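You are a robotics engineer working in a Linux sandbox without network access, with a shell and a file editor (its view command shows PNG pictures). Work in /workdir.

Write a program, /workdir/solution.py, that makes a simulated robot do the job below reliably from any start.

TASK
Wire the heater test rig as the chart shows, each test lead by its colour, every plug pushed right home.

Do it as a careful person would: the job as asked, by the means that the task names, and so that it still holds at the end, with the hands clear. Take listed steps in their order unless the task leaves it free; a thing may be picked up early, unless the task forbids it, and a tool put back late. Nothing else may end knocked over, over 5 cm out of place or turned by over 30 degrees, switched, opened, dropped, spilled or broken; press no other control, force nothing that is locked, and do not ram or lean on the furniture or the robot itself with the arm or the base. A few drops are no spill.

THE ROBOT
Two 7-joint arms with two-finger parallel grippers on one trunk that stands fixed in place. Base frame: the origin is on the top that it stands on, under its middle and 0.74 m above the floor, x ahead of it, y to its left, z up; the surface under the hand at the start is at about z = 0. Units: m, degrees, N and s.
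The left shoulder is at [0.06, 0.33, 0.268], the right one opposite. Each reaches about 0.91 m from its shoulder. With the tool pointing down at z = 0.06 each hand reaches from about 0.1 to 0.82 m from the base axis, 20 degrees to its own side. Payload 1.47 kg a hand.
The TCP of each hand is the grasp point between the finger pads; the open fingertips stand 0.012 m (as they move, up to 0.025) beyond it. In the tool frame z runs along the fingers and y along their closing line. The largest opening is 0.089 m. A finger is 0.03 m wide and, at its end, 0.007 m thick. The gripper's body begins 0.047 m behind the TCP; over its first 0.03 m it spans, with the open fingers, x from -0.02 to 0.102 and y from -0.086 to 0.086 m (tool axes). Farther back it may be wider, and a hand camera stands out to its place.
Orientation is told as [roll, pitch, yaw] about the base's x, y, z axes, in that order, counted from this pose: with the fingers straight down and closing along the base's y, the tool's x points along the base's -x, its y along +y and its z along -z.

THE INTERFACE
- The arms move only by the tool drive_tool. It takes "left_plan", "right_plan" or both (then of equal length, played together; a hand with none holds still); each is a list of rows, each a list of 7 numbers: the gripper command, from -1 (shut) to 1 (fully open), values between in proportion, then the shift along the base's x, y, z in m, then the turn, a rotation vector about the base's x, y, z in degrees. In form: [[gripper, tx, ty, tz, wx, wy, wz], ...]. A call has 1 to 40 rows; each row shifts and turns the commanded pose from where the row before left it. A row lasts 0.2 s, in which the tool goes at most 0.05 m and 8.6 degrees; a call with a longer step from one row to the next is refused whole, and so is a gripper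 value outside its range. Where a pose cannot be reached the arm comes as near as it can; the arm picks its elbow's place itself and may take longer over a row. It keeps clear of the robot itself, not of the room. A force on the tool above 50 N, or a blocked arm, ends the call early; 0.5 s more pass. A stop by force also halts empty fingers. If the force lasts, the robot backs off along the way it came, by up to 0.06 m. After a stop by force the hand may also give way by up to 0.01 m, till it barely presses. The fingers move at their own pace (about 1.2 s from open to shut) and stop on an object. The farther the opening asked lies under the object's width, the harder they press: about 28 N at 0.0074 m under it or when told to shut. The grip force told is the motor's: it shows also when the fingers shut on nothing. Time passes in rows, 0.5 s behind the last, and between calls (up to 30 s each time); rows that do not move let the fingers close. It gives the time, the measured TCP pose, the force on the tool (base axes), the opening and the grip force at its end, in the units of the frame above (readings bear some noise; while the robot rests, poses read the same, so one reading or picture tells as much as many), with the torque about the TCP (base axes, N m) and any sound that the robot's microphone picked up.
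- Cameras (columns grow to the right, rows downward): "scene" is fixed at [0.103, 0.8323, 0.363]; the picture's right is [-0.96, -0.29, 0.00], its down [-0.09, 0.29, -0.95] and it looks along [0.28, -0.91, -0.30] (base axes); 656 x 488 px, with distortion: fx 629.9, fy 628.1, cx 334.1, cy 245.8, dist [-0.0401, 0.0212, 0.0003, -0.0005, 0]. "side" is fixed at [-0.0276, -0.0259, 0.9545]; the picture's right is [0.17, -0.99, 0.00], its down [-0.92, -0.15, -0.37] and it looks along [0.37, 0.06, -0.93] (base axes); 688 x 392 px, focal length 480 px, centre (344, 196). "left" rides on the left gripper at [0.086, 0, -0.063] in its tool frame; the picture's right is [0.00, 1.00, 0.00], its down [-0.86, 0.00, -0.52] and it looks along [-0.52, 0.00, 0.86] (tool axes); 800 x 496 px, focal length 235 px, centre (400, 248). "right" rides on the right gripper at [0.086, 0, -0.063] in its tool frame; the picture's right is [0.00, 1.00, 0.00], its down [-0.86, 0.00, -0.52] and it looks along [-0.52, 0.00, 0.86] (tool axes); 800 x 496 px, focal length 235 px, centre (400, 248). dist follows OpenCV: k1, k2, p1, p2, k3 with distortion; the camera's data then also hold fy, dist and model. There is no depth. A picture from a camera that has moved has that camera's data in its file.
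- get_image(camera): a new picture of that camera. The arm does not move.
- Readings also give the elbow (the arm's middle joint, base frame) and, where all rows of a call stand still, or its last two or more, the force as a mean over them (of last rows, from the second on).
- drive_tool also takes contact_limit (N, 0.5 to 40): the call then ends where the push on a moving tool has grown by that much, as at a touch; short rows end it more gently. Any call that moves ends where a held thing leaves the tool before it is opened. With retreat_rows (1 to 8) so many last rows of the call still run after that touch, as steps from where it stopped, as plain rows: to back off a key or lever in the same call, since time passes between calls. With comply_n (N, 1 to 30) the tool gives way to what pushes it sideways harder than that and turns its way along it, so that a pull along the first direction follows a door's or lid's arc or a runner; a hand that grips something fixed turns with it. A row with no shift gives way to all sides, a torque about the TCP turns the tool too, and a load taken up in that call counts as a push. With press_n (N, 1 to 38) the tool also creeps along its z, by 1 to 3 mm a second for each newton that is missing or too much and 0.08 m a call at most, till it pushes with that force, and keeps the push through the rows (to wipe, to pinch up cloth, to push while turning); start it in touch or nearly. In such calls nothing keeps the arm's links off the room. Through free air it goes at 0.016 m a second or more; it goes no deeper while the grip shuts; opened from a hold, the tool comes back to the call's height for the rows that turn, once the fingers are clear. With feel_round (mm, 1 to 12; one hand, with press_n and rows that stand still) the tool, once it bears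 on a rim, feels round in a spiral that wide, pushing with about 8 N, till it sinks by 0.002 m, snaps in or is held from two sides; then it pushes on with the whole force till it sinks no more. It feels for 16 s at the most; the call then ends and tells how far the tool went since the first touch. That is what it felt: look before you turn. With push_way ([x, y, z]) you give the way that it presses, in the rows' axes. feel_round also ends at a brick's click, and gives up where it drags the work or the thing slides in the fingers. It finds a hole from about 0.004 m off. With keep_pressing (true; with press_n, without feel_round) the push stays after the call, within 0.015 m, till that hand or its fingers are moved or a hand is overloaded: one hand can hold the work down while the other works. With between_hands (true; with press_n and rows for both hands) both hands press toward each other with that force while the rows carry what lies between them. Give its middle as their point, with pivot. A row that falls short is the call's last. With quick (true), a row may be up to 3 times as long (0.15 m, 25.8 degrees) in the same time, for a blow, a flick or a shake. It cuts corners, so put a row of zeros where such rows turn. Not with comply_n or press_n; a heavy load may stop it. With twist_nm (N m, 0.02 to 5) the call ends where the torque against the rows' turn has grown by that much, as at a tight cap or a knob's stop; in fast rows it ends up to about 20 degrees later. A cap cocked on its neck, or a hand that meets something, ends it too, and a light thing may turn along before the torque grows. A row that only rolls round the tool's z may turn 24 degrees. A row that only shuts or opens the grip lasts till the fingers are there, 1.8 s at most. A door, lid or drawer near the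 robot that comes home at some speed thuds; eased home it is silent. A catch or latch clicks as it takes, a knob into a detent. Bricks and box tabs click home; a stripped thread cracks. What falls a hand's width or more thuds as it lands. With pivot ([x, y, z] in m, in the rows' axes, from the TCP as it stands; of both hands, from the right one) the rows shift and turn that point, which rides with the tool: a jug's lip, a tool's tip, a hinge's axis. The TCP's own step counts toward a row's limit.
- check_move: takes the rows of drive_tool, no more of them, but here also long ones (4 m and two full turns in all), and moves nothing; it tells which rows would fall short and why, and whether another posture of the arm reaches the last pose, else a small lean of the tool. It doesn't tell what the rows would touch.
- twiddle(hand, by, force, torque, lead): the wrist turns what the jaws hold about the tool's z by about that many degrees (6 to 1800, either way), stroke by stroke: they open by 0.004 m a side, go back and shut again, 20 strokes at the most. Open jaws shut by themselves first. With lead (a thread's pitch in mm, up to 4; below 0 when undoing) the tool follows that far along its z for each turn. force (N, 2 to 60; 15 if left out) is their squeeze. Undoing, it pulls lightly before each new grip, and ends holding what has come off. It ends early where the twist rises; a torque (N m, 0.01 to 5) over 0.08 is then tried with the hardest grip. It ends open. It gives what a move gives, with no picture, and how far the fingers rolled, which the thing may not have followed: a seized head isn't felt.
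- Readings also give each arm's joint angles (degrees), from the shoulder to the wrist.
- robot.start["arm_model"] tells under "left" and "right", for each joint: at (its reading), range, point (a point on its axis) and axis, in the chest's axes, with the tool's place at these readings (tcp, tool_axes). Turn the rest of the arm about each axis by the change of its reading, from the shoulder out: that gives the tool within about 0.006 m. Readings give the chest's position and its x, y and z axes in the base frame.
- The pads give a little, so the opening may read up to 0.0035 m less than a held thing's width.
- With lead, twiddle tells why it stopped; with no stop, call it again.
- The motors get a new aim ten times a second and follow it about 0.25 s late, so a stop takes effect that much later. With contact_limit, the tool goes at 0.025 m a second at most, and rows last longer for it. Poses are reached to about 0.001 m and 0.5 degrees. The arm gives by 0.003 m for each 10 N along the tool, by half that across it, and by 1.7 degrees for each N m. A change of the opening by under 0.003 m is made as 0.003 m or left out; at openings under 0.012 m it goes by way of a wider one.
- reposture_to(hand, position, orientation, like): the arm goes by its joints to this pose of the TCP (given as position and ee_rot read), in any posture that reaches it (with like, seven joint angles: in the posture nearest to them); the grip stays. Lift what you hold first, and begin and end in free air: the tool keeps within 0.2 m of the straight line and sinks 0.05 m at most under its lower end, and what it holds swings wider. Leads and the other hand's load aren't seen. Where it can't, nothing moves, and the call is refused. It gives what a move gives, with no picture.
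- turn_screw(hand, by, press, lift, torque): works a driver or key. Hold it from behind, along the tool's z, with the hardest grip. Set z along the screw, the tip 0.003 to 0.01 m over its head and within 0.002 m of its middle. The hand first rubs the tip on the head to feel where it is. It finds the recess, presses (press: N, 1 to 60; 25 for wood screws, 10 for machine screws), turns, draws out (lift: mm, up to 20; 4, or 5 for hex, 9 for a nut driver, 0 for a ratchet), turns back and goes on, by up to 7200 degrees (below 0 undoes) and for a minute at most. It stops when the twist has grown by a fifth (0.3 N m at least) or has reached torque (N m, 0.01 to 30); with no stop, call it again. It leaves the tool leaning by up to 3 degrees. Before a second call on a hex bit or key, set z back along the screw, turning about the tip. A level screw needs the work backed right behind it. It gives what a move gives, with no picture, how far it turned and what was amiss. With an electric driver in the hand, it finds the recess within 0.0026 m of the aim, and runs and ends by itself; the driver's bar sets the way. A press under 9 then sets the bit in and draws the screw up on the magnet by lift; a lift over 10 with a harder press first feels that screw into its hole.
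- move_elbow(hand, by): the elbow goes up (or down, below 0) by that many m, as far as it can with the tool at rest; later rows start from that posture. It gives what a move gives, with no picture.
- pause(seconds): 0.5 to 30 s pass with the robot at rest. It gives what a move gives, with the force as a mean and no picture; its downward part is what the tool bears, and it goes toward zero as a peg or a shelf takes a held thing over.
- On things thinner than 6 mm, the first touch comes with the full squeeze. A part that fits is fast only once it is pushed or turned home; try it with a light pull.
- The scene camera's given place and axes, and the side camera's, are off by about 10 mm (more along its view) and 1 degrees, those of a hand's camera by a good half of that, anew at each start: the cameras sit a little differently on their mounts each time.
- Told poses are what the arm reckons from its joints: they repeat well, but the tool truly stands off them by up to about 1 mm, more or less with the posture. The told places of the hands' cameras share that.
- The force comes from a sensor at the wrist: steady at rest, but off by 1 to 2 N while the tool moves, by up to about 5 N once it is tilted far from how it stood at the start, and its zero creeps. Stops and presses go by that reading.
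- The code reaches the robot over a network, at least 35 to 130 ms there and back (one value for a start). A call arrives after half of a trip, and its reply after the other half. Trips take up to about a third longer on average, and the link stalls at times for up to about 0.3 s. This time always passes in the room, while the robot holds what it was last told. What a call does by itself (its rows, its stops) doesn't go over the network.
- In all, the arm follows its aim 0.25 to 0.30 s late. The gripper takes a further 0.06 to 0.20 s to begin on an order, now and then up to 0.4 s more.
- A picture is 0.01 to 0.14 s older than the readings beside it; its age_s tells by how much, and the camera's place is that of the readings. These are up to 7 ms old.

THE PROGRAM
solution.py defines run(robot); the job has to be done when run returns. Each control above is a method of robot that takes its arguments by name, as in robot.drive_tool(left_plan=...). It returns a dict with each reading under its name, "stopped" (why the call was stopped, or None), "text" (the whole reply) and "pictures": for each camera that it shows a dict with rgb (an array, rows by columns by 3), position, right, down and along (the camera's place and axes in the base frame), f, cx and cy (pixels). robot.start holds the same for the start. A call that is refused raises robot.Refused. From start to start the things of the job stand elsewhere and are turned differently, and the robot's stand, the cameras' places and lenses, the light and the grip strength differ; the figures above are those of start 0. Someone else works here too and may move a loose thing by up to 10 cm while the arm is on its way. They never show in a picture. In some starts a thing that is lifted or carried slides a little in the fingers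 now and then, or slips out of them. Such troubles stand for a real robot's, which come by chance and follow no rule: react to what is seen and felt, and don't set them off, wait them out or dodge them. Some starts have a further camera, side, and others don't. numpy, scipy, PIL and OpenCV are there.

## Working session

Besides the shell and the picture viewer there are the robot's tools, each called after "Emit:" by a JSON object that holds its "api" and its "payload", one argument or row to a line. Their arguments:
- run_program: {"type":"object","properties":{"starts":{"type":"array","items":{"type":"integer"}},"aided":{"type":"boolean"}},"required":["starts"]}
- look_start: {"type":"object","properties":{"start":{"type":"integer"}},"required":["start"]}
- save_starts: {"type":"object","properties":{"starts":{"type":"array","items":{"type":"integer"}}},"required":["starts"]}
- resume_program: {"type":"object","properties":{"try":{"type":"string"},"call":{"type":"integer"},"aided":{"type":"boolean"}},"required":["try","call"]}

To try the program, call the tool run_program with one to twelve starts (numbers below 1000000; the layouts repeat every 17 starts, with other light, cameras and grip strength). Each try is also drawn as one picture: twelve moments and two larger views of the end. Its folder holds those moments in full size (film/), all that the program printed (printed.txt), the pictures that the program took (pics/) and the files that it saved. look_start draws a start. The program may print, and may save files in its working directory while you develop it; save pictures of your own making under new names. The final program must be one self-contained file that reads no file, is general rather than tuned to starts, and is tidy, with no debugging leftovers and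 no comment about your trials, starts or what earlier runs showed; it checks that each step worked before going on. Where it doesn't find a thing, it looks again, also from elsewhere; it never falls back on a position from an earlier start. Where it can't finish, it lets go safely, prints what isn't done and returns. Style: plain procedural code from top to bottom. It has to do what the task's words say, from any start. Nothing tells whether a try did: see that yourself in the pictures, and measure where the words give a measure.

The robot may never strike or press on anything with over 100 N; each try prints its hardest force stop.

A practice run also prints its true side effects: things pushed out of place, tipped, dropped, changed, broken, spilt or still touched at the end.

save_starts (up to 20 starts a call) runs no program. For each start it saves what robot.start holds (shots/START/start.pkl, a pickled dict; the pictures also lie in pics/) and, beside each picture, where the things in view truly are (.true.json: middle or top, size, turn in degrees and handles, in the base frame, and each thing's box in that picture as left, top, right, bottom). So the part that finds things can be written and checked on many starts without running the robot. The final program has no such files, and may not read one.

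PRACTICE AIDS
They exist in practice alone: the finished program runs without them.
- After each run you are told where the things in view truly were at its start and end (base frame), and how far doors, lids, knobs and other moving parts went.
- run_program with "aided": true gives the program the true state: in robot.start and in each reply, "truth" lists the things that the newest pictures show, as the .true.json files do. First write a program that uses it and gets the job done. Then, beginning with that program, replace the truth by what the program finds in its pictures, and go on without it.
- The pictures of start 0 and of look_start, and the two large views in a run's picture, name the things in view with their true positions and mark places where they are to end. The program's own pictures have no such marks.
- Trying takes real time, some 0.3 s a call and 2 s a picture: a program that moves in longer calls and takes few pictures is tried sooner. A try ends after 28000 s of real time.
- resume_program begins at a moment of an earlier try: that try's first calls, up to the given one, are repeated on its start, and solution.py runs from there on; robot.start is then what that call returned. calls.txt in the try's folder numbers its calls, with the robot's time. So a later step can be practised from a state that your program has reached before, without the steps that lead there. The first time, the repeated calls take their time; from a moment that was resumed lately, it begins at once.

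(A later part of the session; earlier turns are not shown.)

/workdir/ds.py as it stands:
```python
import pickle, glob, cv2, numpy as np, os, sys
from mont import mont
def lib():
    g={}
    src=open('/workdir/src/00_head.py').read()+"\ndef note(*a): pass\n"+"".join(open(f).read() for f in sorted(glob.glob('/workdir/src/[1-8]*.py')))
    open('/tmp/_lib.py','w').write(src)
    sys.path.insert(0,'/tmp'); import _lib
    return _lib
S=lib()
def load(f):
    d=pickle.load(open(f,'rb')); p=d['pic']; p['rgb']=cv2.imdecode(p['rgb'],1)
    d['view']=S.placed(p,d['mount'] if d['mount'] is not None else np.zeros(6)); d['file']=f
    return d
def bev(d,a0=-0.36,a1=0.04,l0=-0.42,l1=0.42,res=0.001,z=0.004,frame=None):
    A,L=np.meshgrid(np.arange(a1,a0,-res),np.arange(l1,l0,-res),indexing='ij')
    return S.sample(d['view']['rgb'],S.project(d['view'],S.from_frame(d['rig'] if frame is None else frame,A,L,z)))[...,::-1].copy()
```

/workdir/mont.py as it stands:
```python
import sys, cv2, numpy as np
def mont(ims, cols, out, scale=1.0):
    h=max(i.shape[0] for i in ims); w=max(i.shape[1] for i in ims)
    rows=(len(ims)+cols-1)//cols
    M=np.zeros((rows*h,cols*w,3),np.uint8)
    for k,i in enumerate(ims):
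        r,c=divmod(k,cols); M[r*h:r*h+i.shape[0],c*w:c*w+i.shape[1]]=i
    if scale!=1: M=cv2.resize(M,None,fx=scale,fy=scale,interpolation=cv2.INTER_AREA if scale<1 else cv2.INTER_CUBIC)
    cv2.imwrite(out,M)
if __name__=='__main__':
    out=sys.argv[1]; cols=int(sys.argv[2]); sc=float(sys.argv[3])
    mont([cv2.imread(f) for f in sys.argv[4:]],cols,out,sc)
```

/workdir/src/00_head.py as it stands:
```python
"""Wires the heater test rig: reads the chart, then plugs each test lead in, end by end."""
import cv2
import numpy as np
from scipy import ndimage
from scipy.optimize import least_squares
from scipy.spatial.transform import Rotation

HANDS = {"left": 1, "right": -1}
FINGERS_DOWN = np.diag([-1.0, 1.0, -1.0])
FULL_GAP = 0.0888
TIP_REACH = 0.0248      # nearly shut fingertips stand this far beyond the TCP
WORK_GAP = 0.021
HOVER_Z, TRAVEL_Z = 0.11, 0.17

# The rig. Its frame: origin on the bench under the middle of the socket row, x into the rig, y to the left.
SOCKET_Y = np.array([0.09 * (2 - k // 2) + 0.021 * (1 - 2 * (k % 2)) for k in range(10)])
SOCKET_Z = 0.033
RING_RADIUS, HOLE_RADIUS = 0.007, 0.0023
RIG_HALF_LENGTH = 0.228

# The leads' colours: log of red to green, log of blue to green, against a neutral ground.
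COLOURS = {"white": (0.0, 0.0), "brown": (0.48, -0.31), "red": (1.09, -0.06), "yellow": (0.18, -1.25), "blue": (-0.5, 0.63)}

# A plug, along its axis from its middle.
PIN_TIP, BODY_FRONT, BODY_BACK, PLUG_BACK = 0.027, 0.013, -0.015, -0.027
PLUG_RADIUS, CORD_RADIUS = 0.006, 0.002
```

```bash
cd /workdir && cat > lg.sh <<'E'
#!/bin/bash
grep -v -E "^   [0-9]|^calib|^chart|^plugs|^shot|^   push" runs/$1/log.txt | cut -c1-${2:-130}
E
chmod +x lg.sh; ./lg.sh 007_start0; grep "   push" runs/007_start0/log.txt | head -4
```

```text
plan brown 1 left direct cost 0.00 along -0.008 roll 0 mess 0.00 [ 0.3454  0.22   82.4676] 82
close brown 1 left direct cost 0.00 along -0.008 roll 0 mess 0.00 [ 0.3439  0.2205 83.665 ] 84
took 0.0116 0.0
   touch 0.002
   depth 0.0149 off [0.0002 0.    ]
   depth 0.0178 off [-0.     -0.0022]
seated 1 [ 0.8894 -0.0016]
plan brown 4 right direct cost 0.00 along -0.008 roll 0 mess 0.00 [ 2.941000e-01 -1.076000e-01  2.792499e+02] 279
close brown 4 right relay cost 3.32 along -0.024 roll 0 mess 0.00 [ 2.942000e-01 -1.080000e-01  2.789375e+02] 279
close brown 4 right relay cost 3.32 along -0.024 roll 0 mess 0.00 [ 2.942000e-01 -1.087000e-01  2.785605e+02] 279
took 0.0116 0.0
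lay down [-1.03000e-01 -9.60000e-02  2.66128e+02]
plan brown 4 right direct cost 0.00 along -0.008 roll 0 mess 0.00 [ 2.851000e-01 -9.070000e-02  2.705518e+02] 271
close brown 4 right direct cost 0.32 along -0.012 roll 0 mess 0.08 [ 2.844000e-01 -9.220000e-02  2.702395e+02] 270
took 0.0116 0.0002999999999999982
   touch 0.0015
   depth 0.0166 off [0.     0.0002]
   depth 0.0182 off [ 0.0003 -0.0009]
seated 4 [ 0.8621 -0.0009]
plan blue 0 left direct cost 0.00 along -0.008 roll 0 mess 0.00 [ 0.3537  0.1373 80.695 ] 81
close blue 0 left direct cost 0.00 along -0.008 roll 0 mess 0.00 [ 0.3529  0.1389 81.254 ] 81
took 0.0116 0.0004000000000000079
   touch 0.0013
   depth 0.0165 off [0.0003 0.0001]
   depth 0.0179 off [ 0.0001 -0.0019]
seated 0 [ 0.9146 -0.    ]
plan blue 3 right direct cost 0.00 along -0.008 roll 0 mess 0.00 [ 3.044000e-01 -6.310000e-02  2.870576e+02] 287
close blue 3 right direct cost 0.24 along -0.008 roll 0 mess 0.08 [ 3.047000e-01 -6.400000e-02  2.865711e+02] 287
took 0.0116 0.0
   touch 0.0014
   depth 0.013 off [0.0003 0.0006]
   depth 0.0171 off [0.0005 0.    ]
seated 3 [ 9.129e-01 -5.000e-04]
plan white 7 right direct cost 0.00 along -0.008 roll 0 mess 0.00 [ 3.31300e-01 -1.53100e-01  2.62173e+02] 262
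close white 7 right direct cost 0.00 along -0.008 roll 0 mess 0.00 [ 3.283000e-01 -1.541000e-01  2.603731e+02] 260
took 0.0116 0.004400000000000001
lay down [-9.0000e-02 -1.5200e-01  2.6794e+02]
plan white 7 right direct cost 0.00 along -0.008 roll 0 mess 0.00 [ 2.93900e-01 -1.31000e-01  2.61543e+02] 262
close white 7 right direct cost 0.00 along -0.008 roll 0 mess 0.00 [ 2.92800e-01 -1.33500e-01  2.62005e+02] 262
took 0.0116 0.0
   touch 0.0021
   depth 0.0167 off [0.     0.0002]
   depth 0.0186 off [-0.0001 -0.0017]
seated 7 [ 0.9635 -0.0014]
plan white 2 left relay cost 3.60 along -0.038 roll 0 mess 0.00 [ 0.384   0.1916 49.6681] 50
close white 2 left relay cost 3.60 along -0.038 roll 0 mess 0.00 [ 0.3838  0.1922 50.3075] 50
took 0.0 0.0057
plan white 2 left relay cost 4.00 along -0.058 roll 0 mess 0.00 [ 0.3883  0.1917 49.695 ] 58
close white 2 left relay cost 4.00 along -0.058 roll 0 mess 0.00 [ 0.3879  0.1931 49.9951] 58
took 0.0032 0.0010000000000000009
lay down [-0.099  0.067 65.644]
plan white 2 left direct cost 0.00 along -0.008 roll 0 mess 0.00 [ 0.3259  0.159  92.882 ] 93
close white 2 left direct cost 0.00 along -0.008 roll 0 mess 0.00 [ 0.3215  0.1587 85.6182] 86
took 0.0124 0.0
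   touch 0.0018
   depth 0.0084 off [-0.0002  0.0039]
   depth 0.0122 off [-0.      0.0012]
seated 2 [0.9211 0.0064]
plan yellow 9 right direct cost 0.00 along -0.008 roll 0 mess 0.00 [ 2.505e-01 -4.350e-02  2.810e+02] 281
close yellow 9 right direct cost 0.00 along -0.008 roll 0 mess 0.00 [ 2.506000e-01 -4.500000e-02  2.807549e+02] 281
took 0.0116 0.0
   touch 0.0024
   depth 0.0136 off [-0.0001  0.0007]
   depth 0.0181 off [-0.0003 -0.0007]
seated 9 [ 0.9082 -0.0043]
plan yellow 6 left relay cost 4.72 along -0.088 roll 0 mess 0.04 [ 0.2824  0.1224 74.5656] 75
close yellow 6 left relay cost 4.80 along -0.098 roll 0 mess 0.00 [ 0.2827  0.1241 74.0799] 74
took 0.0036 0.0002999999999999982
lay down [-1.8900e-01 -5.9000e-02  8.1728e+01]
plan yellow 6 left direct cost 0.00 along -0.008 roll 0 mess 0.00 [ 0.2311  0.0716 68.3868] 68
close yellow 6 left direct cost 0.00 along -0.008 roll 0 mess 0.00 [ 0.2315  0.0743 68.2695] 68
took 0.0116 0.0
   touch 0.0018
   depth 0.0169 off [0.     0.0001]
   depth 0.0184 off [-0.0002 -0.0018]
seated 6 [ 0.9152 -0.0039]
plan red 8 right direct cost 0.15 along -0.008 roll 0 mess 0.00 [ 1.403000e-01 -8.040000e-02  2.592451e+02] 259
close red 8 right direct cost 0.15 along -0.008 roll 0 mess 0.00 [ 1.401e-01 -8.140e-02  2.590e+02] 259
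took 0.0116 0.0002999999999999982
   touch 0.002
   depth 0.012 off [-0.0005  0.0006]
   depth 0.0179 off [-0.0005 -0.0013]
seated 8 [ 0.9172 -0.0022]
plan red 5 left direct cost 0.32 along -0.008 roll 0 mess 0.00 [ 0.2127  0.1579 93.9337] 94
close red 5 left direct cost 0.32 along -0.008 roll 0 mess 0.00 [ 0.2118  0.1588 94.2225] 94
took 0.0116 0.0
   touch 0.0022
   depth 0.016 off [-0.0003  0.0001]
   depth 0.018 off [-0.0003 -0.0017]
seated 5 [ 0.9109 -0.0019]
   push ['the left tool went since the first touch: [0.0101, -0.0014, 0.0004]', 'heard: snap', 'stopped in row 4 (left hand): it sank and bears again, or is held from two sides; the commanded pose is now the measured one']
   push []
   push ['the right tool went since the first touch: [0.0063, -0.0006, 0.0006]', 'heard: snap', 'stopped in row 4 (right hand): it sank and bears again, or is held from two sides; the commanded pose is now the measured one']
   push []
```

View /workdir/runs/007_start0/film.png

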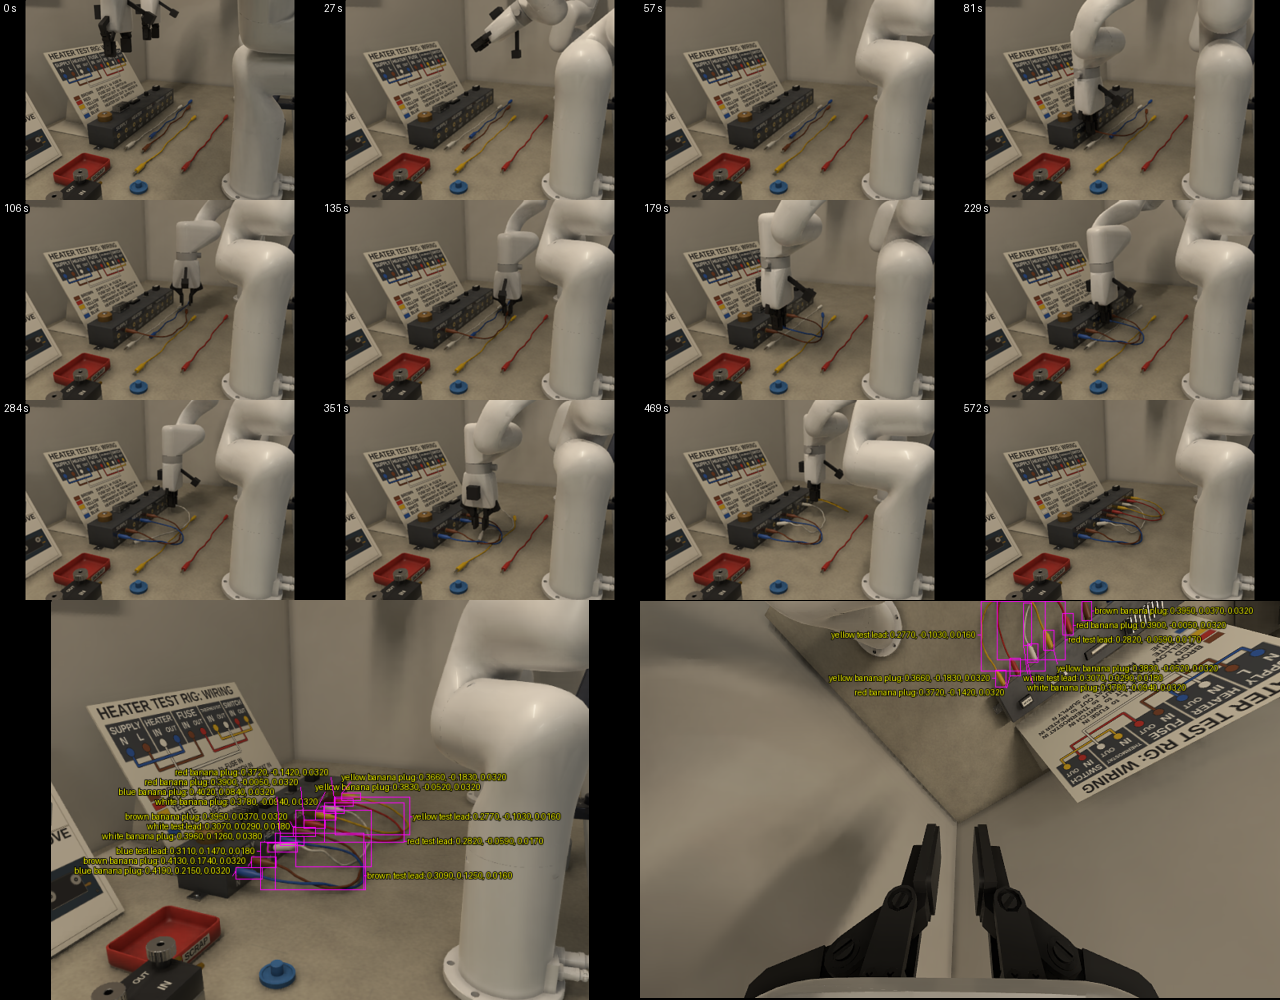

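```bash
cd /workdir && sed -i 's/^LOG = open.*/LOG = open("log.txt", "w")\nnp.set_printoptions(suppress=True, linewidth=200)/' src/dbg.py; ./lg.sh 007_start8 110 | head -42; echo; ./lg.sh 007_start11 100 | grep -v "^plan"
```

```text
plan red 5 left direct cost 0.07 along -0.008 roll 0 mess 0.00 [ 0.2718  0.1454 87.4181] 87
close red 5 left direct cost 0.08 along -0.008 roll 0 mess 0.00 [ 0.2709  0.1475 88.7549] 89
took 0.0117 0.0
   touch 0.002
   depth 0.0128 off [-0.0002  0.0006]
   depth 0.0178 off [-0.0004 -0.0005]
seated 5 [ 0.9605 -0.0019]
plan red 8 left relay cost 7.88 along -0.078 roll 0 mess 0.16 [ 2.454000e-01 -2.820000e-01  2.673357e+02] -69
close red 8 left relay cost 7.92 along -0.068 roll 0 mess 0.24 [ 2.455000e-01 -2.714000e-01  2.675711e+02] -68
took 0.0 0.0038000000000000013
plan red 8 left relay cost 7.05 along -0.008 roll 0 mess 0.32 [ 2.430e-01 -2.886e-01  2.930e+02] -67
close red 8 left relay cost 6.74 along -0.020 roll 0 mess 0.16 [ 2.409000e-01 -2.876000e-01  2.920712e+02] -68
took 0.0121 0.0
lay down [ -0.176  -0.163 -58.094]
plan red 8 left direct cost 0.12 along -0.008 roll 0 mess 0.04 [ 2.124000e-01 -2.786000e-01  2.936474e+02] -66
refused it found no way there; nothing moved
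plan red 8 left direct cost 4.12 along -0.008 roll 0 mess 0.04 [ 2.129000e-01 -2.787000e-01  2.936126e+02] -66
refused it found no way there; nothing moved
plan red 8 left relay cost 7.28 along -0.024 roll 0 mess 0.32 [ 2.126000e-01 -2.787000e-01  2.938925e+02] -66
refused it found no way there; nothing moved
plan red 8 left relay cost 7.52 along -0.228 roll 0 mess 0.04 [ 2.127000e-01 -2.785000e-01  2.937605e+02] 46
close red 8 left relay cost 11.12 along -0.228 roll 0 mess 0.24 [ 2.163000e-01 -2.809000e-01  2.956836e+02] 56
took 0.0029 0.0032000000000000015
lay down [-1.0000e-01 -2.9000e-02 -5.4482e+01]
plan red 8 left relay cost 6.60 along -0.188 roll 0 mess 0.00 [ 1.947000e-01 -2.589000e-01  2.925556e+02] 45
close red 8 left relay cost 6.60 along -0.188 roll 0 mess 0.00 [ 1.963000e-01 -2.594000e-01  2.925518e+02] 53
took 0.0033 0.0
lay down [-0.155 -0.057 22.386]
plan red 8 left relay cost 4.20 along -0.068 roll 0 mess 0.00 [ 1.943000e-01 -2.680000e-01  3.108299e+02] -61
refused it found no way there; nothing moved
plan red 8 left relay cost 4.84 along -0.088 roll 0 mess 0.08 [ 1.942000e-01 -2.680000e-01  3.108299e+02] -69
refused it found no way there; nothing moved
plan red 8 left relay cost 6.92 along -0.198 roll 0 mess 0.04 [ 1.939000e-01 -2.680000e-01  3.105711e+02] 39
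close red 8 left relay cost 7.12 along -0.208 roll 0 mess 0.04 [ 1.96800e-01 -2.69100e-01  3.12132e+02] 44
took 0.0029 0.0
lay down [-0.137 -0.026 13.967]
plan red 8 left relay cost 6.80 along -0.198 roll 0 mess 0.00 [ 1.828000e-01 -2.613000e-01  3.004806e+02] 24
close red 8 left relay cost 6.80 along -0.198 roll 0 mess 0.00 [ 1.84500e-01 -2.62500e-01  3.00925e+02] 33
took 0.0029 0.0
lay down [-0.15  -0.037  2.76 ]
plan red 8 left relay cost 6.80 along -0.198 roll 0 mess 0.00 [ 1.751000e-01 -2.545000e-01  2.968632e+02] 29
close red 8 left relay cost 6.92 along -0.198 roll 0 mess 0.04 [ 1.771000e-01 -2.559000e-01  2.972655e+02] 37

close white 2 left direct cost 0.36 along -0.008 roll -4 mess 0.04 [3.459000e-01 2.255000e-01 4.4770
took 0.0116 0.004303191297036548
lay down [-1.8000e-01  7.2000e-02  8.9632e+01]
close brown 4 right relay cost 3.60 along -0.020 roll 0 mess 0.12 [ 3.030000e-01 -1.321000e-01  2.69
took 0.0116 0.0030999999999999986
lay down [-1.51000e-01 -1.60000e-01  2.71737e+02]
close red 8 right direct cost 0.07 along -0.008 roll 0 mess 0.00 [ 1.775000e-01 -7.630000e-02  2.753
took 0.0116 0.001299999999999999
   touch 0.0001
   depth 0.0127 off [-0.0001  0.001 ]
   depth 0.0172 off [-0.0001 -0.0009]
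seated 8 [ 0.9582 -0.0021]
close red 5 right relay cost 3.00 along -0.008 roll 0 mess 0.00 [  0.1666   0.1684 101.6269] 102
took 0.0116 0.0010000000000000009
lay down [-2.23000e-01  5.20000e-02  1.03806e+02]
close red 5 left direct cost 0.29 along -0.008 roll 0 mess 0.00 [ 0.1588  0.1169 87.6174] 88
took 0.0116 0.0
   touch 0.0012
   depth 0.0112 off [-0.0008  0.0003]
   depth 0.0166 off [-0.0006 -0.001 ]
seated 5 [ 0.9466 -0.0018]
close brown 4 right direct cost 0.54 along -0.008 roll 0 mess 0.12 [ 2.231000e-01 -1.323000e-01  2.5
took 0.0116 0.0
   touch 0.0011
   depth 0.0106 off [-0.0004  0.0006]
   depth 0.015 off [-0.0002 -0.0007]
seated 4 [ 0.8758 -0.0012]
close brown 1 right relay cost 7.92 along -0.068 roll 0 mess 0.24 [ 0.3001  0.2479 91.8156] 88
close brown 1 right relay cost 5.60 along -0.138 roll 0 mess 0.00 [ 0.3005  0.2498 91.132 ] 67
close brown 1 left relay cost 7.88 along -0.068 roll 0 mess 0.20 [ 0.3006  0.2482 91.8714] 88
close brown 1 left relay cost 5.60 along -0.138 roll 0 mess 0.00 [ 0.3014  0.2495 91.    ] 71
close blue 0 left direct cost 0.26 along -0.008 roll 0 mess 0.00 [ 0.3075  0.3443 89.335 ] 89
took 0.0116 0.0
   touch 0.0008
   depth 0.0123 off [0.0001 0.0001]
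   depth 0.0179 off [-0.0002 -0.0022]
seated 0 [ 9.271e-01 -5.000e-04]
close blue 3 left relay cost 3.32 along -0.024 roll 0 mess 0.00 [ 3.126e-01 -3.220e-02  2.930e+02] 1
took 0.0116 0.0
lay down [-1.8900e-01 -1.7000e-02  7.4928e+01]
close brown 1 left direct cost 0.26 along -0.004 roll 0 mess 0.00 [ 0.3202  0.2806 78.9004] 79
took 0.0116 0.0009000000000000015
   touch 0.0021
   depth 0.0142 off [0.0001 0.0007]
   depth 0.0142 off [0.0001 0.0006]
seated 1 [0.905  0.0024]
```

```bash
cd /workdir && cat > ov.py <<'E'
from ds import *
run=sys.argv[1]; fs=sorted(glob.glob(f'runs/{run}/*over*'))
if len(sys.argv)>2: fs=eval('fs['+sys.argv[2]+']')
ims=[]
for f in fs:
    b=bev(load(f),-0.31,0.04,-0.38,0.36,0.0017); cv2.putText(b,os.path.basename(f)[:4],(2,200),0,0.5,(0,255,0),1); ims.append(b)
mont(ims,4,'v/a.png')
E
python3 ov.py 007_start11
```

```text
(no output)
```

View /workdir/v/a.png

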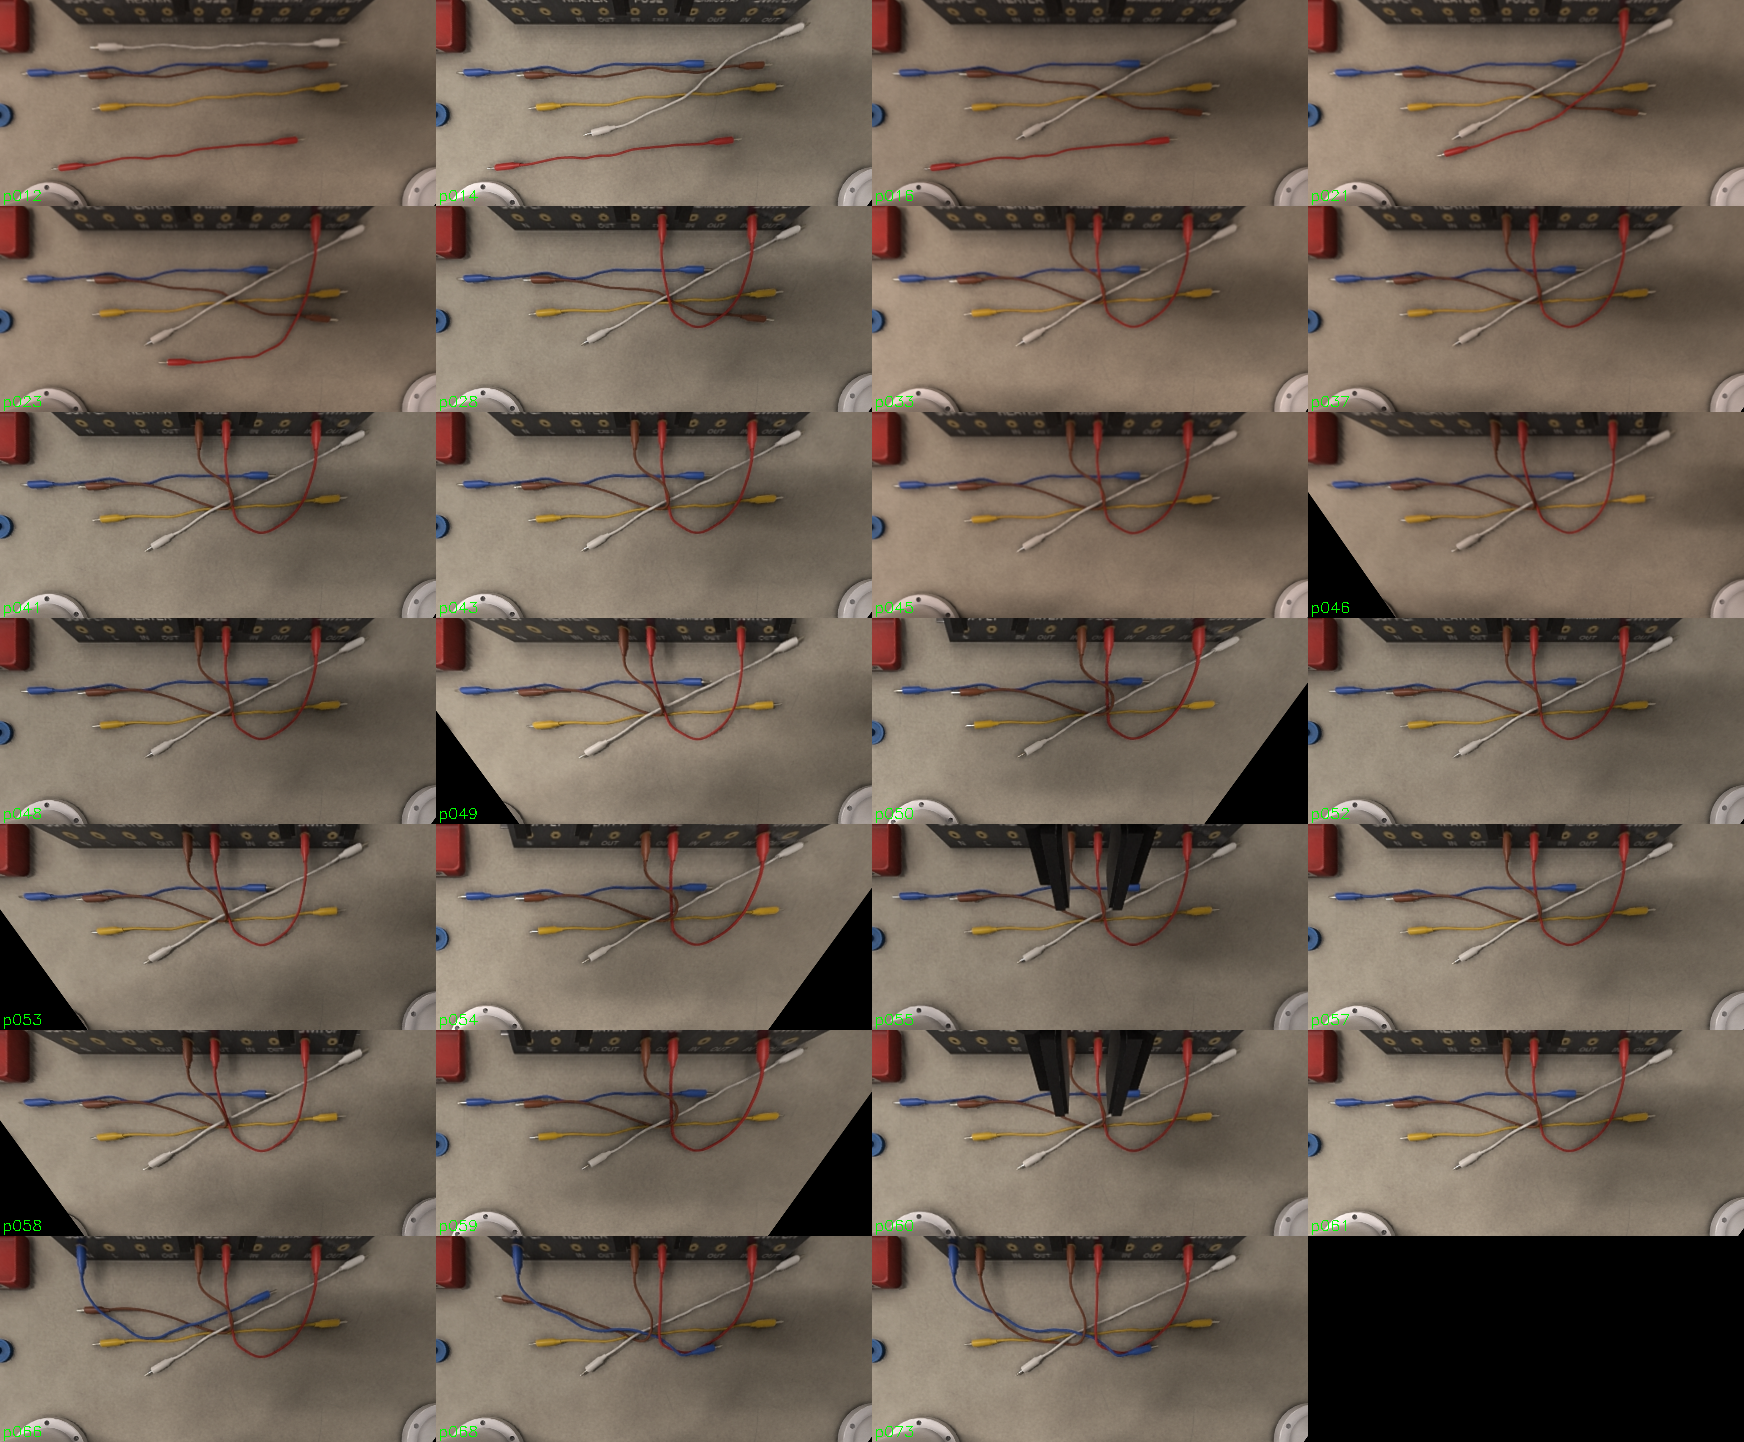

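```bash
cd /workdir && T() { sed 's/ el \[[^]]*\] q \[[^]]*\]//' | cut -c1-230; }; grep -B4 "^took" runs/007_start11/log.txt | grep -v "^close" | head -15 | T; echo; grep -B4 "^took 0.0116 0.0044" runs/007_start0/log.txt | T; echo;  grep -B19 "^seated 1" runs/007_start11/log.txt | T; echo;  grep -B12 "^seated 0" runs/007_start11/log.txt | T
```

```text
   61.6 l 3 [0.3415, 0.218, 0.0657] [-3.9, -0.2, 87.9] F [0.2, 0.2, 0.2] gap 0.0212   
   64.3 l 10 [0.3445, 0.2173, 0.0307] [-4.0, -0.2, 87.9] F [0.0, 0.3, -0.1] gap 0.0212 {'contact_limit': 5.0}  stopped in row 10 (left hand): the force on the tool passed its limit at 50 N (the readings are from after the
   65.4 l 1 [0.3446, 0.2173, 0.0306] [-4.0, -0.2, 87.9] F [0.1, 0.3, -0.1] gap 0.0116   
took 0.0116 0.004303191297036548
--
   90.7 r 3 [0.3035, -0.1125, 0.0649] [0.0, -0.2, -90.4] F [-0.2, 0.0, 0.3] gap 0.0212   
   93.7 r 11 [0.3037, -0.1115, 0.0283] [0.2, -0.1, -90.4] F [-0.9, -0.7, 3.2] gap 0.0208 {'contact_limit': 5.0}  stopped in row 11 (right hand): the force on the tool changed by as much as was asked; the commanded pose now 
   95.0 r 1 [0.304, -0.1124, 0.0286] [0.2, -0.1, -90.4] F [0.2, -0.1, 1.0] gap 0.0116   
took 0.0116 0.0030999999999999986
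--
   114.7 r 3 [0.1766, -0.0687, 0.0651] [-0.2, -0.1, -84.6] F [-0.4, 0.1, 0.1] gap 0.0204   
   118.1 r 11 [0.1771, -0.0676, 0.0265] [-0.1, -0.1, -84.6] F [-0.3, 0.0, -0.1] gap 0.0208 {'contact_limit': 5.0}  
   119.4 r 1 [0.1771, -0.0677, 0.0263] [-0.1, -0.1, -84.6] F [-0.2, -0.1, 0.1] gap 0.0116   
took 0.0116 0.001299999999999999
--

close white 7 right direct cost 0.00 along -0.008 roll 0 mess 0.00 [ 3.283000e-01 -1.541000e-01  2.603731e+02] 260
   247.6 r 3 [0.3297, -0.1458, 0.0651] [-0.1, 0.0, -99.5] F [-0.1, 0.1, -0.2] gap 0.0204   
   250.6 r 11 [0.33, -0.1458, 0.0296] [0.2, 0.0, -99.5] F [0.0, 0.0, 0.1] gap 0.0204 {'contact_limit': 5.0}  stopped in row 11 (right hand): the force on the tool changed by as much as was asked; the commanded pose now 
   251.9 r 1 [0.3302, -0.1458, 0.0298] [0.1, 0.0, -99.5] F [-0.1, 0.0, -0.1] gap 0.0116   
took 0.0116 0.004400000000000001

   476.1 l 11 [0.3202, 0.2766, 0.0261] [-0.2, 0.0, 79.1] F [0.1, 0.1, -0.1] gap 0.0204 {'contact_limit': 5.0}  
   477.2 l 1 [0.3203, 0.2766, 0.0262] [-0.2, 0.0, 79.1] F [0.2, 0.3, 0.1] gap 0.0116   
took 0.0116 0.0009000000000000015
   478.8 l 5 [0.3198, 0.2763, 0.0921] [-0.2, 0.0, 79.1] F [0.4, 0.3, -0.4] gap 0.0116   
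   481.6 l 11 [0.3205, 0.2071, 0.0917] [0.2, 0.0, -2.1] F [0.2, 0.5, -0.7] gap 0.0116   
   484.3 l 11 [0.347, 0.2065, 0.0518] [0.2, 0.0, -2.0] F [0.2, 0.4, -0.3] gap 0.0116 {'contact_limit': 8.0}  
shot p070_pre.pkl
   487.0 l 5 [0.3568, 0.2057, 0.0517] [0.2, 0.0, -1.9] F [-0.7, 0.5, 0.2] gap 0.0116 {'contact_limit': 4.0}  
   touch 0.0021
   492.1 l 4 [0.3689, 0.2056, 0.0529] [-0.4, 4.4, -2.4] F [-1.0, 0.5, -0.1] gap 0.0116 {'press_n': 20.0, 'push_way': [0.9994336434677151, -0.03365103720315281, 0.0], 'feel_round': 4.0}  stopped in row 4 (left hand): it sank and be
   push ['the left tool went since the first touch: [0.0093, -0.0001, 0.0008]', 'head pan, tilt: [3.0, 60.6]', 'stops so far: 1, the hardest at 50 N', 'stopped in row 4 (left hand): it sank and bears again, or is held from two sid
   depth 0.0142 off [0.0001 0.0007]
   493.4 l 4 [0.3689, 0.2056, 0.0528] [0.0, 4.5, -2.4] F [-39.3, 1.4, 18.5] gap 0.0116 {'press_n': 36.0, 'push_way': [0.9994336434677151, -0.03365103720315281, 0.0]}  
   push ['head pan, tilt: [3.0, 60.6]', 'stops so far: 1, the hardest at 50 N']
   depth 0.0142 off [0.0001 0.0006]
shot p071_post.pkl
   496.4 l 1 [0.3689, 0.2055, 0.0528] [0.2, 4.4, -2.5] F [-0.4, 0.1, 0.2] gap 0.0204   
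   497.6 l 3 [0.3895, 0.2052, 0.1092] [-0.4, 5.0, -2.3] F [-1.1, 0.8, -2.4] gap 0.0208   
shot p072_seated1.pkl
seated 1 [0.905  0.0024]

   427.0 l 5 [0.3529, 0.2476, 0.0526] [0.3, 0.3, -2.0] F [-1.3, 1.1, -1.0] gap 0.0116 {'contact_limit': 4.0}  
   touch 0.0008
   430.1 l 4 [0.3644, 0.2478, 0.0523] [0.1, 1.7, -2.4] F [-1.5, 1.1, -0.4] gap 0.0116 {'press_n': 20.0, 'push_way': [0.9994336434677151, -0.03365103720315281, 0.0], 'feel_round': 4.0}  stopped in row 4 (left hand): it sank and bea
   push ['the left tool went since the first touch: [0.0075, 0.0, 0.0004]', 'head pan, tilt: [3.0, 60.6]', 'stops so far: 1, the hardest at 50 N', 'stopped in row 4 (left hand): it sank and bears again, or is held from two sides; 
   depth 0.0123 off [0.0001 0.0001]
   431.5 l 4 [0.37, 0.2473, 0.05] [0.3, 4.0, -2.5] F [-29.4, 0.3, 12.5] gap 0.0116 {'press_n': 36.0, 'push_way': [0.9994336434677151, -0.03365103720315281, 0.0]} snap 
   push ['head pan, tilt: [3.0, 60.6]', 'heard: snap', 'stops so far: 1, the hardest at 50 N']
   depth 0.0179 off [-0.0002 -0.0022]
shot p064_post.pkl
   434.2 l 1 [0.3701, 0.2474, 0.0501] [0.3, 4.1, -2.5] F [0.1, 0.1, 0.0] gap 0.0204   
   435.5 l 3 [0.3896, 0.2462, 0.112] [0.0, 1.6, -2.4] F [0.2, 0.5, 0.1] gap 0.0204   
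shot p065_seated0.pkl
seated 0 [ 9.271e-01 -5.000e-04]
```

```bash
cd /workdir && grep -B18 "^seated 2" runs/007_start0/log.txt | sed 's/ el \[[^]]*\] q \[[^]]*\]//' | cut -c1-200; ls runs/007_start0 | tr '\n' ' ' | cut -c400-1500
```

```text
   355.0 l 1 [0.3212, 0.1501, 0.0257] [-0.1, 0.1, 85.5] F [0.4, 0.2, -0.3] gap 0.0124   
took 0.0124 0.0
   356.6 l 5 [0.3216, 0.1502, 0.0925] [-0.1, 0.1, 85.5] F [0.3, 0.2, -0.4] gap 0.0124   
   359.8 l 13 [0.3504, 0.1334, 0.0927] [0.0, -0.1, -7.7] F [0.5, -0.2, -0.2] gap 0.0124   
   362.6 l 11 [0.3755, 0.1301, 0.0518] [0.0, -0.1, -7.5] F [0.2, 0.0, -0.3] gap 0.012 {'contact_limit': 8.0}  
shot p048_pre.pkl
   365.3 l 5 [0.3854, 0.1285, 0.0516] [0.0, -0.1, -7.5] F [0.1, 0.0, -0.4] gap 0.012 {'contact_limit': 4.0}  
   touch 0.0018
   376.4 l 4 [0.392, 0.1274, 0.0561] [0.9, 1.9, -7.7] F [-1.2, 0.5, -0.2] gap 0.012 {'press_n': 20.0, 'push_way': [0.9911032668176892, -0.13309513328181571, 0.0], 'feel_round': 4.0}  stopped in row 4 
   push ['the left tool went since the first touch: [0.0044, -0.0006, 0.0056]', 'stopped in row 4 (left hand): it sank and bears again, or is held from two sides; the commanded pose is now the measure
   depth 0.0084 off [-0.0002  0.0039]
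   377.7 l 4 [0.3957, 0.1271, 0.0534] [1.4, 3.9, -8.2] F [-29.3, 5.0, 11.5] gap 0.0116 {'press_n': 36.0, 'push_way': [0.9911032668176892, -0.13309513328181571, 0.0]}  
   push []
   depth 0.0122 off [-0.      0.0012]
shot p049_post.pkl
   380.4 l 1 [0.3958, 0.1271, 0.0533] [1.4, 3.9, -8.2] F [0.3, 0.0, -0.1] gap 0.0212   
   381.6 l 3 [0.4138, 0.1235, 0.1124] [0.6, 2.2, -7.6] F [0.4, -0.1, -0.4] gap 0.0212   
shot p050_seated2.pkl
seated 2 [0.9211 0.0064]
3_post.pkl p024_seated4.pkl p025_over.pkl p026_close_blue.pkl p027_pre.pkl p028_post.pkl p029_seated0.pkl p030_over.pkl p031_close_blue.pkl p032_pre.pkl p033_post.pkl p034_seated3.pkl p035_over.pkl p036_close_white.pkl p037_over.pkl p038_close_white.pkl p039_pre.pkl p040_post.pkl p041_seated7.pkl p042_over.pkl p043_close_white.pkl p044_over.pkl p045_close_white.pkl p046_over.pkl p047_close_white.pkl p048_pre.pkl p049_post.pkl p050_seated2.pkl p051_over.pkl p052_close_yellow.pkl p053_pre.pkl p054_post.pkl p055_seated9.pkl p056_over.pkl p057_close_yellow.pkl p058_over.pkl p059_close_yellow.pkl p060_pre.pkl p061_post.pkl p062_seated6.pkl p063_over.pkl p064_close_red.pkl p065_pre.pkl p066_post.pkl p067_seated8.pkl p068_over.pkl p069_close_red.pkl p070_pre.pkl p071_post.pkl p072_seated5.pkl p073_over.pkl pics printed.txt solution.py 
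```

```bash
cd /workdir && cat > lg.sh <<'E'
#!/bin/bash
# one line per go
grep -v -E "^   [0-9]|^calib|^chart|^plugs|^   push" runs/$1/log.txt | grep -v -E "^shot p[0-9]+_(close|pre|post|seated|calib|chart|search|held|down)" | python3 -c "
import sys,re
out=''
for l in sys.stdin:
    l=l.strip()
    if l.startswith('shot'): out+='\n'+l[6:9]; continue
    if l.startswith('plan'): l=' '.join(l.split()[1:5])+' c'+l.split()[6]
    elif l.startswith('close'): w=l.split(); l='>%s a%d r%s m%s'%(w[4][0],round(float(w[8])*1e3),w[10],w[12])
    elif l.startswith('touch'): continue
    else: l=re.sub(r'-?\d+\.\d*(e[-+]\d+)?',lambda m:'%.3g'%(float(m.group())*(1e3 if abs(float(m.group()))<0.5 else 1)),l); l=re.sub(r' +',' ',l)
    out+=' '+l[:70]
print(out)"
E
./lg.sh 007_start3;  ./lg.sh 007_start15; python3 ov.py 007_start3
```

```text
012 white 7 right direct c0.48 >d a-8 r4 m0.00 took 11.6 4.66 lay down [-195 -132 269]
014 white 7 right direct c0.24 >d a-8 r0 m0.00 took 11.6 1.2 depth 14.3 off [-0.8 0.9] depth 18.1 off [-0.8 -1 ] seated 7 [ 0.97 -0.9]
019 white 2 left relay c3.96 >r a16 r-8 m0.00 took 12 0 lay down [-143 174 64.3]
021 white 2 right direct c0.00 >d a-8 r0 m0.00 took 11.6 0.6 depth 15.7 off [-0.2 0.5] depth 18 off [-0 -1.1] seated 2 [ 0.964 -1 ]
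026 red 5 left direct c0.00 >d a-8 r0 m0.00 took 11.6 1 depth 12.6 off [-1.1 1.4] depth 17.9 off [-1.3 -0.5] seated 5 [ 0.946 -1.8]
031 red 8 right direct c0.19 >d a-8 r0 m0.00 took 11.6 2.8 lay down [-177 -173 247]
033 red 8 left relay c3.00 >r a-8 r0 m0.00 took 11.6 0 lay down [-190 -154 49.2]
035 red 8 right direct c0.41 >d a-12 r0 m0.00 took 12 1 depth 11.1 off [-0.8 0 ] depth 16.9 off [-0.7 -1.9] seated 8 [ 0.95 -2.4]
040 blue 0 left direct c0.00 >r a4 r0 m0.00 took 11.6 0 lay down [-165 144 88.3]
042 blue 0 left direct c0.15 >d a-8 r0 m0.00 took 11.6 0 depth 15 off [-0.3 0.3] depth 17.6 off [-0.3 -2.5] seated 0 [0.924 0.8]
047 blue 3 left relay c3.32 >r a-24 r0 m0.00 took 11.6 0 lay down [-229 4 99.7]
049 blue 3 left direct c0.00 >d a-8 r0 m0.00 took 11.6 0 depth 10.5 off [-0.7 1.1] depth 16.5 off [-1.1 -0.9] seated 3 [0.938 0 ]
054 yellow 9 left direct c0.00 >d a-8 r0 m0.00 took 11.6 0.2 depth 10.9 off [-0.9 0.6] depth 15.9 off [-1.9 -0.7] seated 9 [ 0.938 -4.2]
059 yellow 6 left direct c0.00 >d a-8 r0 m0.00 took 11.6 0 depth 13 off [-1.1 0.6] depth 17.5 off [-1.3 -0.9] seated 6 [ 0.943 -5 ]
064 brown 1 left direct c0.08
066 brown 4 right direct c0.07 >d a-8 r0 m0.00 took 11.6 0.8 depth 15.4 off [-0.1 0.6] depth 17.8 off [ 0.3 -0.9] seated 4 [ 0.882 -1.2]
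071
 refused it found no way there; nothing moved refused it found no way there; nothing moved refused it found no way there; nothing moved refused it found no way there; nothing moved
012 yellow 6 right direct c0.05 >d a-8 r0 m0.00 took 11.6 0 depth 16.3 off [-2 2.4] depth 19.1 off [-2.1 1.8] seated 6 [ 0.927 -6.1]
017 yellow 9 right relay c3.24 >r a-20 r0 m0.00 took 11.9 2.1 lay down [ -253 -205 -50.8]
019 yellow 9 right relay c3.00 >r a-8 r0 m0.00 took 12.5 0 lay down [ -246 -255 137]
021 yellow 9 right direct c0.00 >d a-8 r0 m0.00 took 12.5 2.8 lay down [ -245 -213 -55.2]
023 yellow 9 right direct c0.00 >d a-8 r0 m0.00 took 12.5 2.1 lay down [ -246 -254 -46.5]
025 yellow 9 right direct c0.00 >d a-8 r0 m0.00 took 12.5 2.7 lay down [ -245 -214 -54.2]
027 yellow 9 right direct c0.00 >d a-8 r0 m0.00 took 12.5 2.2 lay down [ -246 -254 -45.3]
029 yellow 9 right direct c0.00 >d a-8 r0 m0.00 took 12.5 2.5 lay down [ -245 -214 -52.7]
031 yellow 9 right direct c0.00 >d a-8 r0 m0.00 took 12.5 2.3 lay down [ -246 -254 -44.4 ]
033 yellow 9 right direct c0.00 >d a-8 r0 m0.00 took 12.5 2.8 lay down [ -245 -214 -52]
035 yellow 9 right direct c0.00 >d a-8 r0 m0.00 took 12.5 2.4 lay down [ -246 -255 -43 ]
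037 yellow 9 right direct c0.00 >d a-8 r0 m0.00 took 12.5 2.7 lay down [ -245 -214 -50]
039 yellow 9 right direct c0.00 >d a-8 r0 m0.00 took 12.5 2.3 lay down [ -246 -255 -43]
041 yellow 9 right direct c0.00 >d a-8 r0 m0.00 took 12.5 2.6 lay down [ -245 -214 -50.6]
043 yellow 9 right direct c0.00 >d a-8 r0 m0.00 took 12.5 0 depth 15.1 off [-1.9 -1.6] depth 17.4 off [-2.3 -3.2] seated 9 [ 0.917 -4.3]
048 blue 0 left direct c0.08 >d a-8 r0 m0.00 took 11.6 0 depth 13 off [-0 0.4] depth 13.5 off [0.1 0.5] seated 0 [0.959 2 ]
053
```

View /workdir/v/a.png

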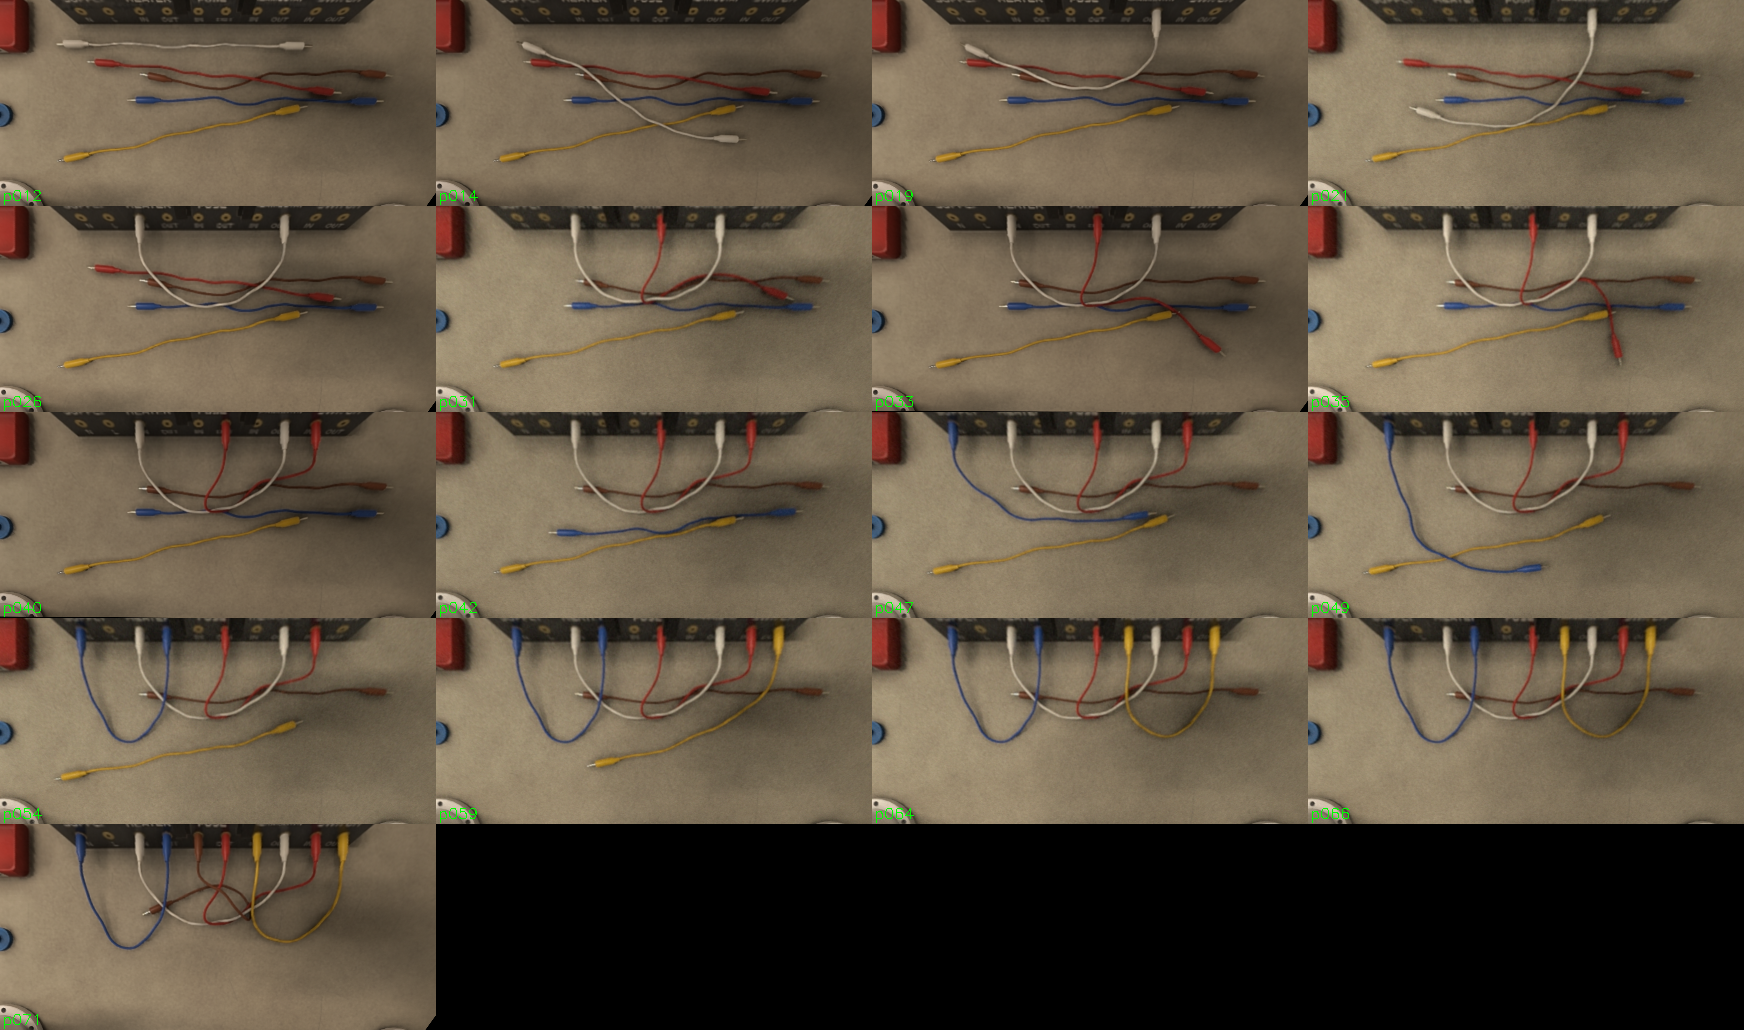

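```bash
cd /workdir && grep -n -E "^ *(31[5-9]|32[0-9]) " runs/007_start11/calls.txt | cut -c1-150 | head -20; head -3 runs/007_start11/calls.txt; grep -E "42[0-9]\.[0-9]" runs/007_start11/calls.txt | cut -c1-150
```

```text
315:315 418.4 s drive_tool
316:316 421.6 s drive_tool
317:317 424.3 s drive_tool
318:318 425.4 s pause
319:319 425.4 s get_image
320:320 427.0 s drive_tool
321:321 430.1 s drive_tool
322:322 431.5 s drive_tool
323:323 432.6 s pause
324:324 432.6 s get_image
325:325 434.2 s drive_tool
326:326 435.5 s drive_tool
327:327 436.6 s pause
328:328 436.6 s get_image
329:329 437.6 s drive_tool
1 2.6 s reposture_to
2 3.9 s drive_tool
3 5.9 s reposture_to
316 421.6 s drive_tool
317 424.3 s drive_tool
318 425.4 s pause
319 425.4 s get_image
320 427.0 s drive_tool
```

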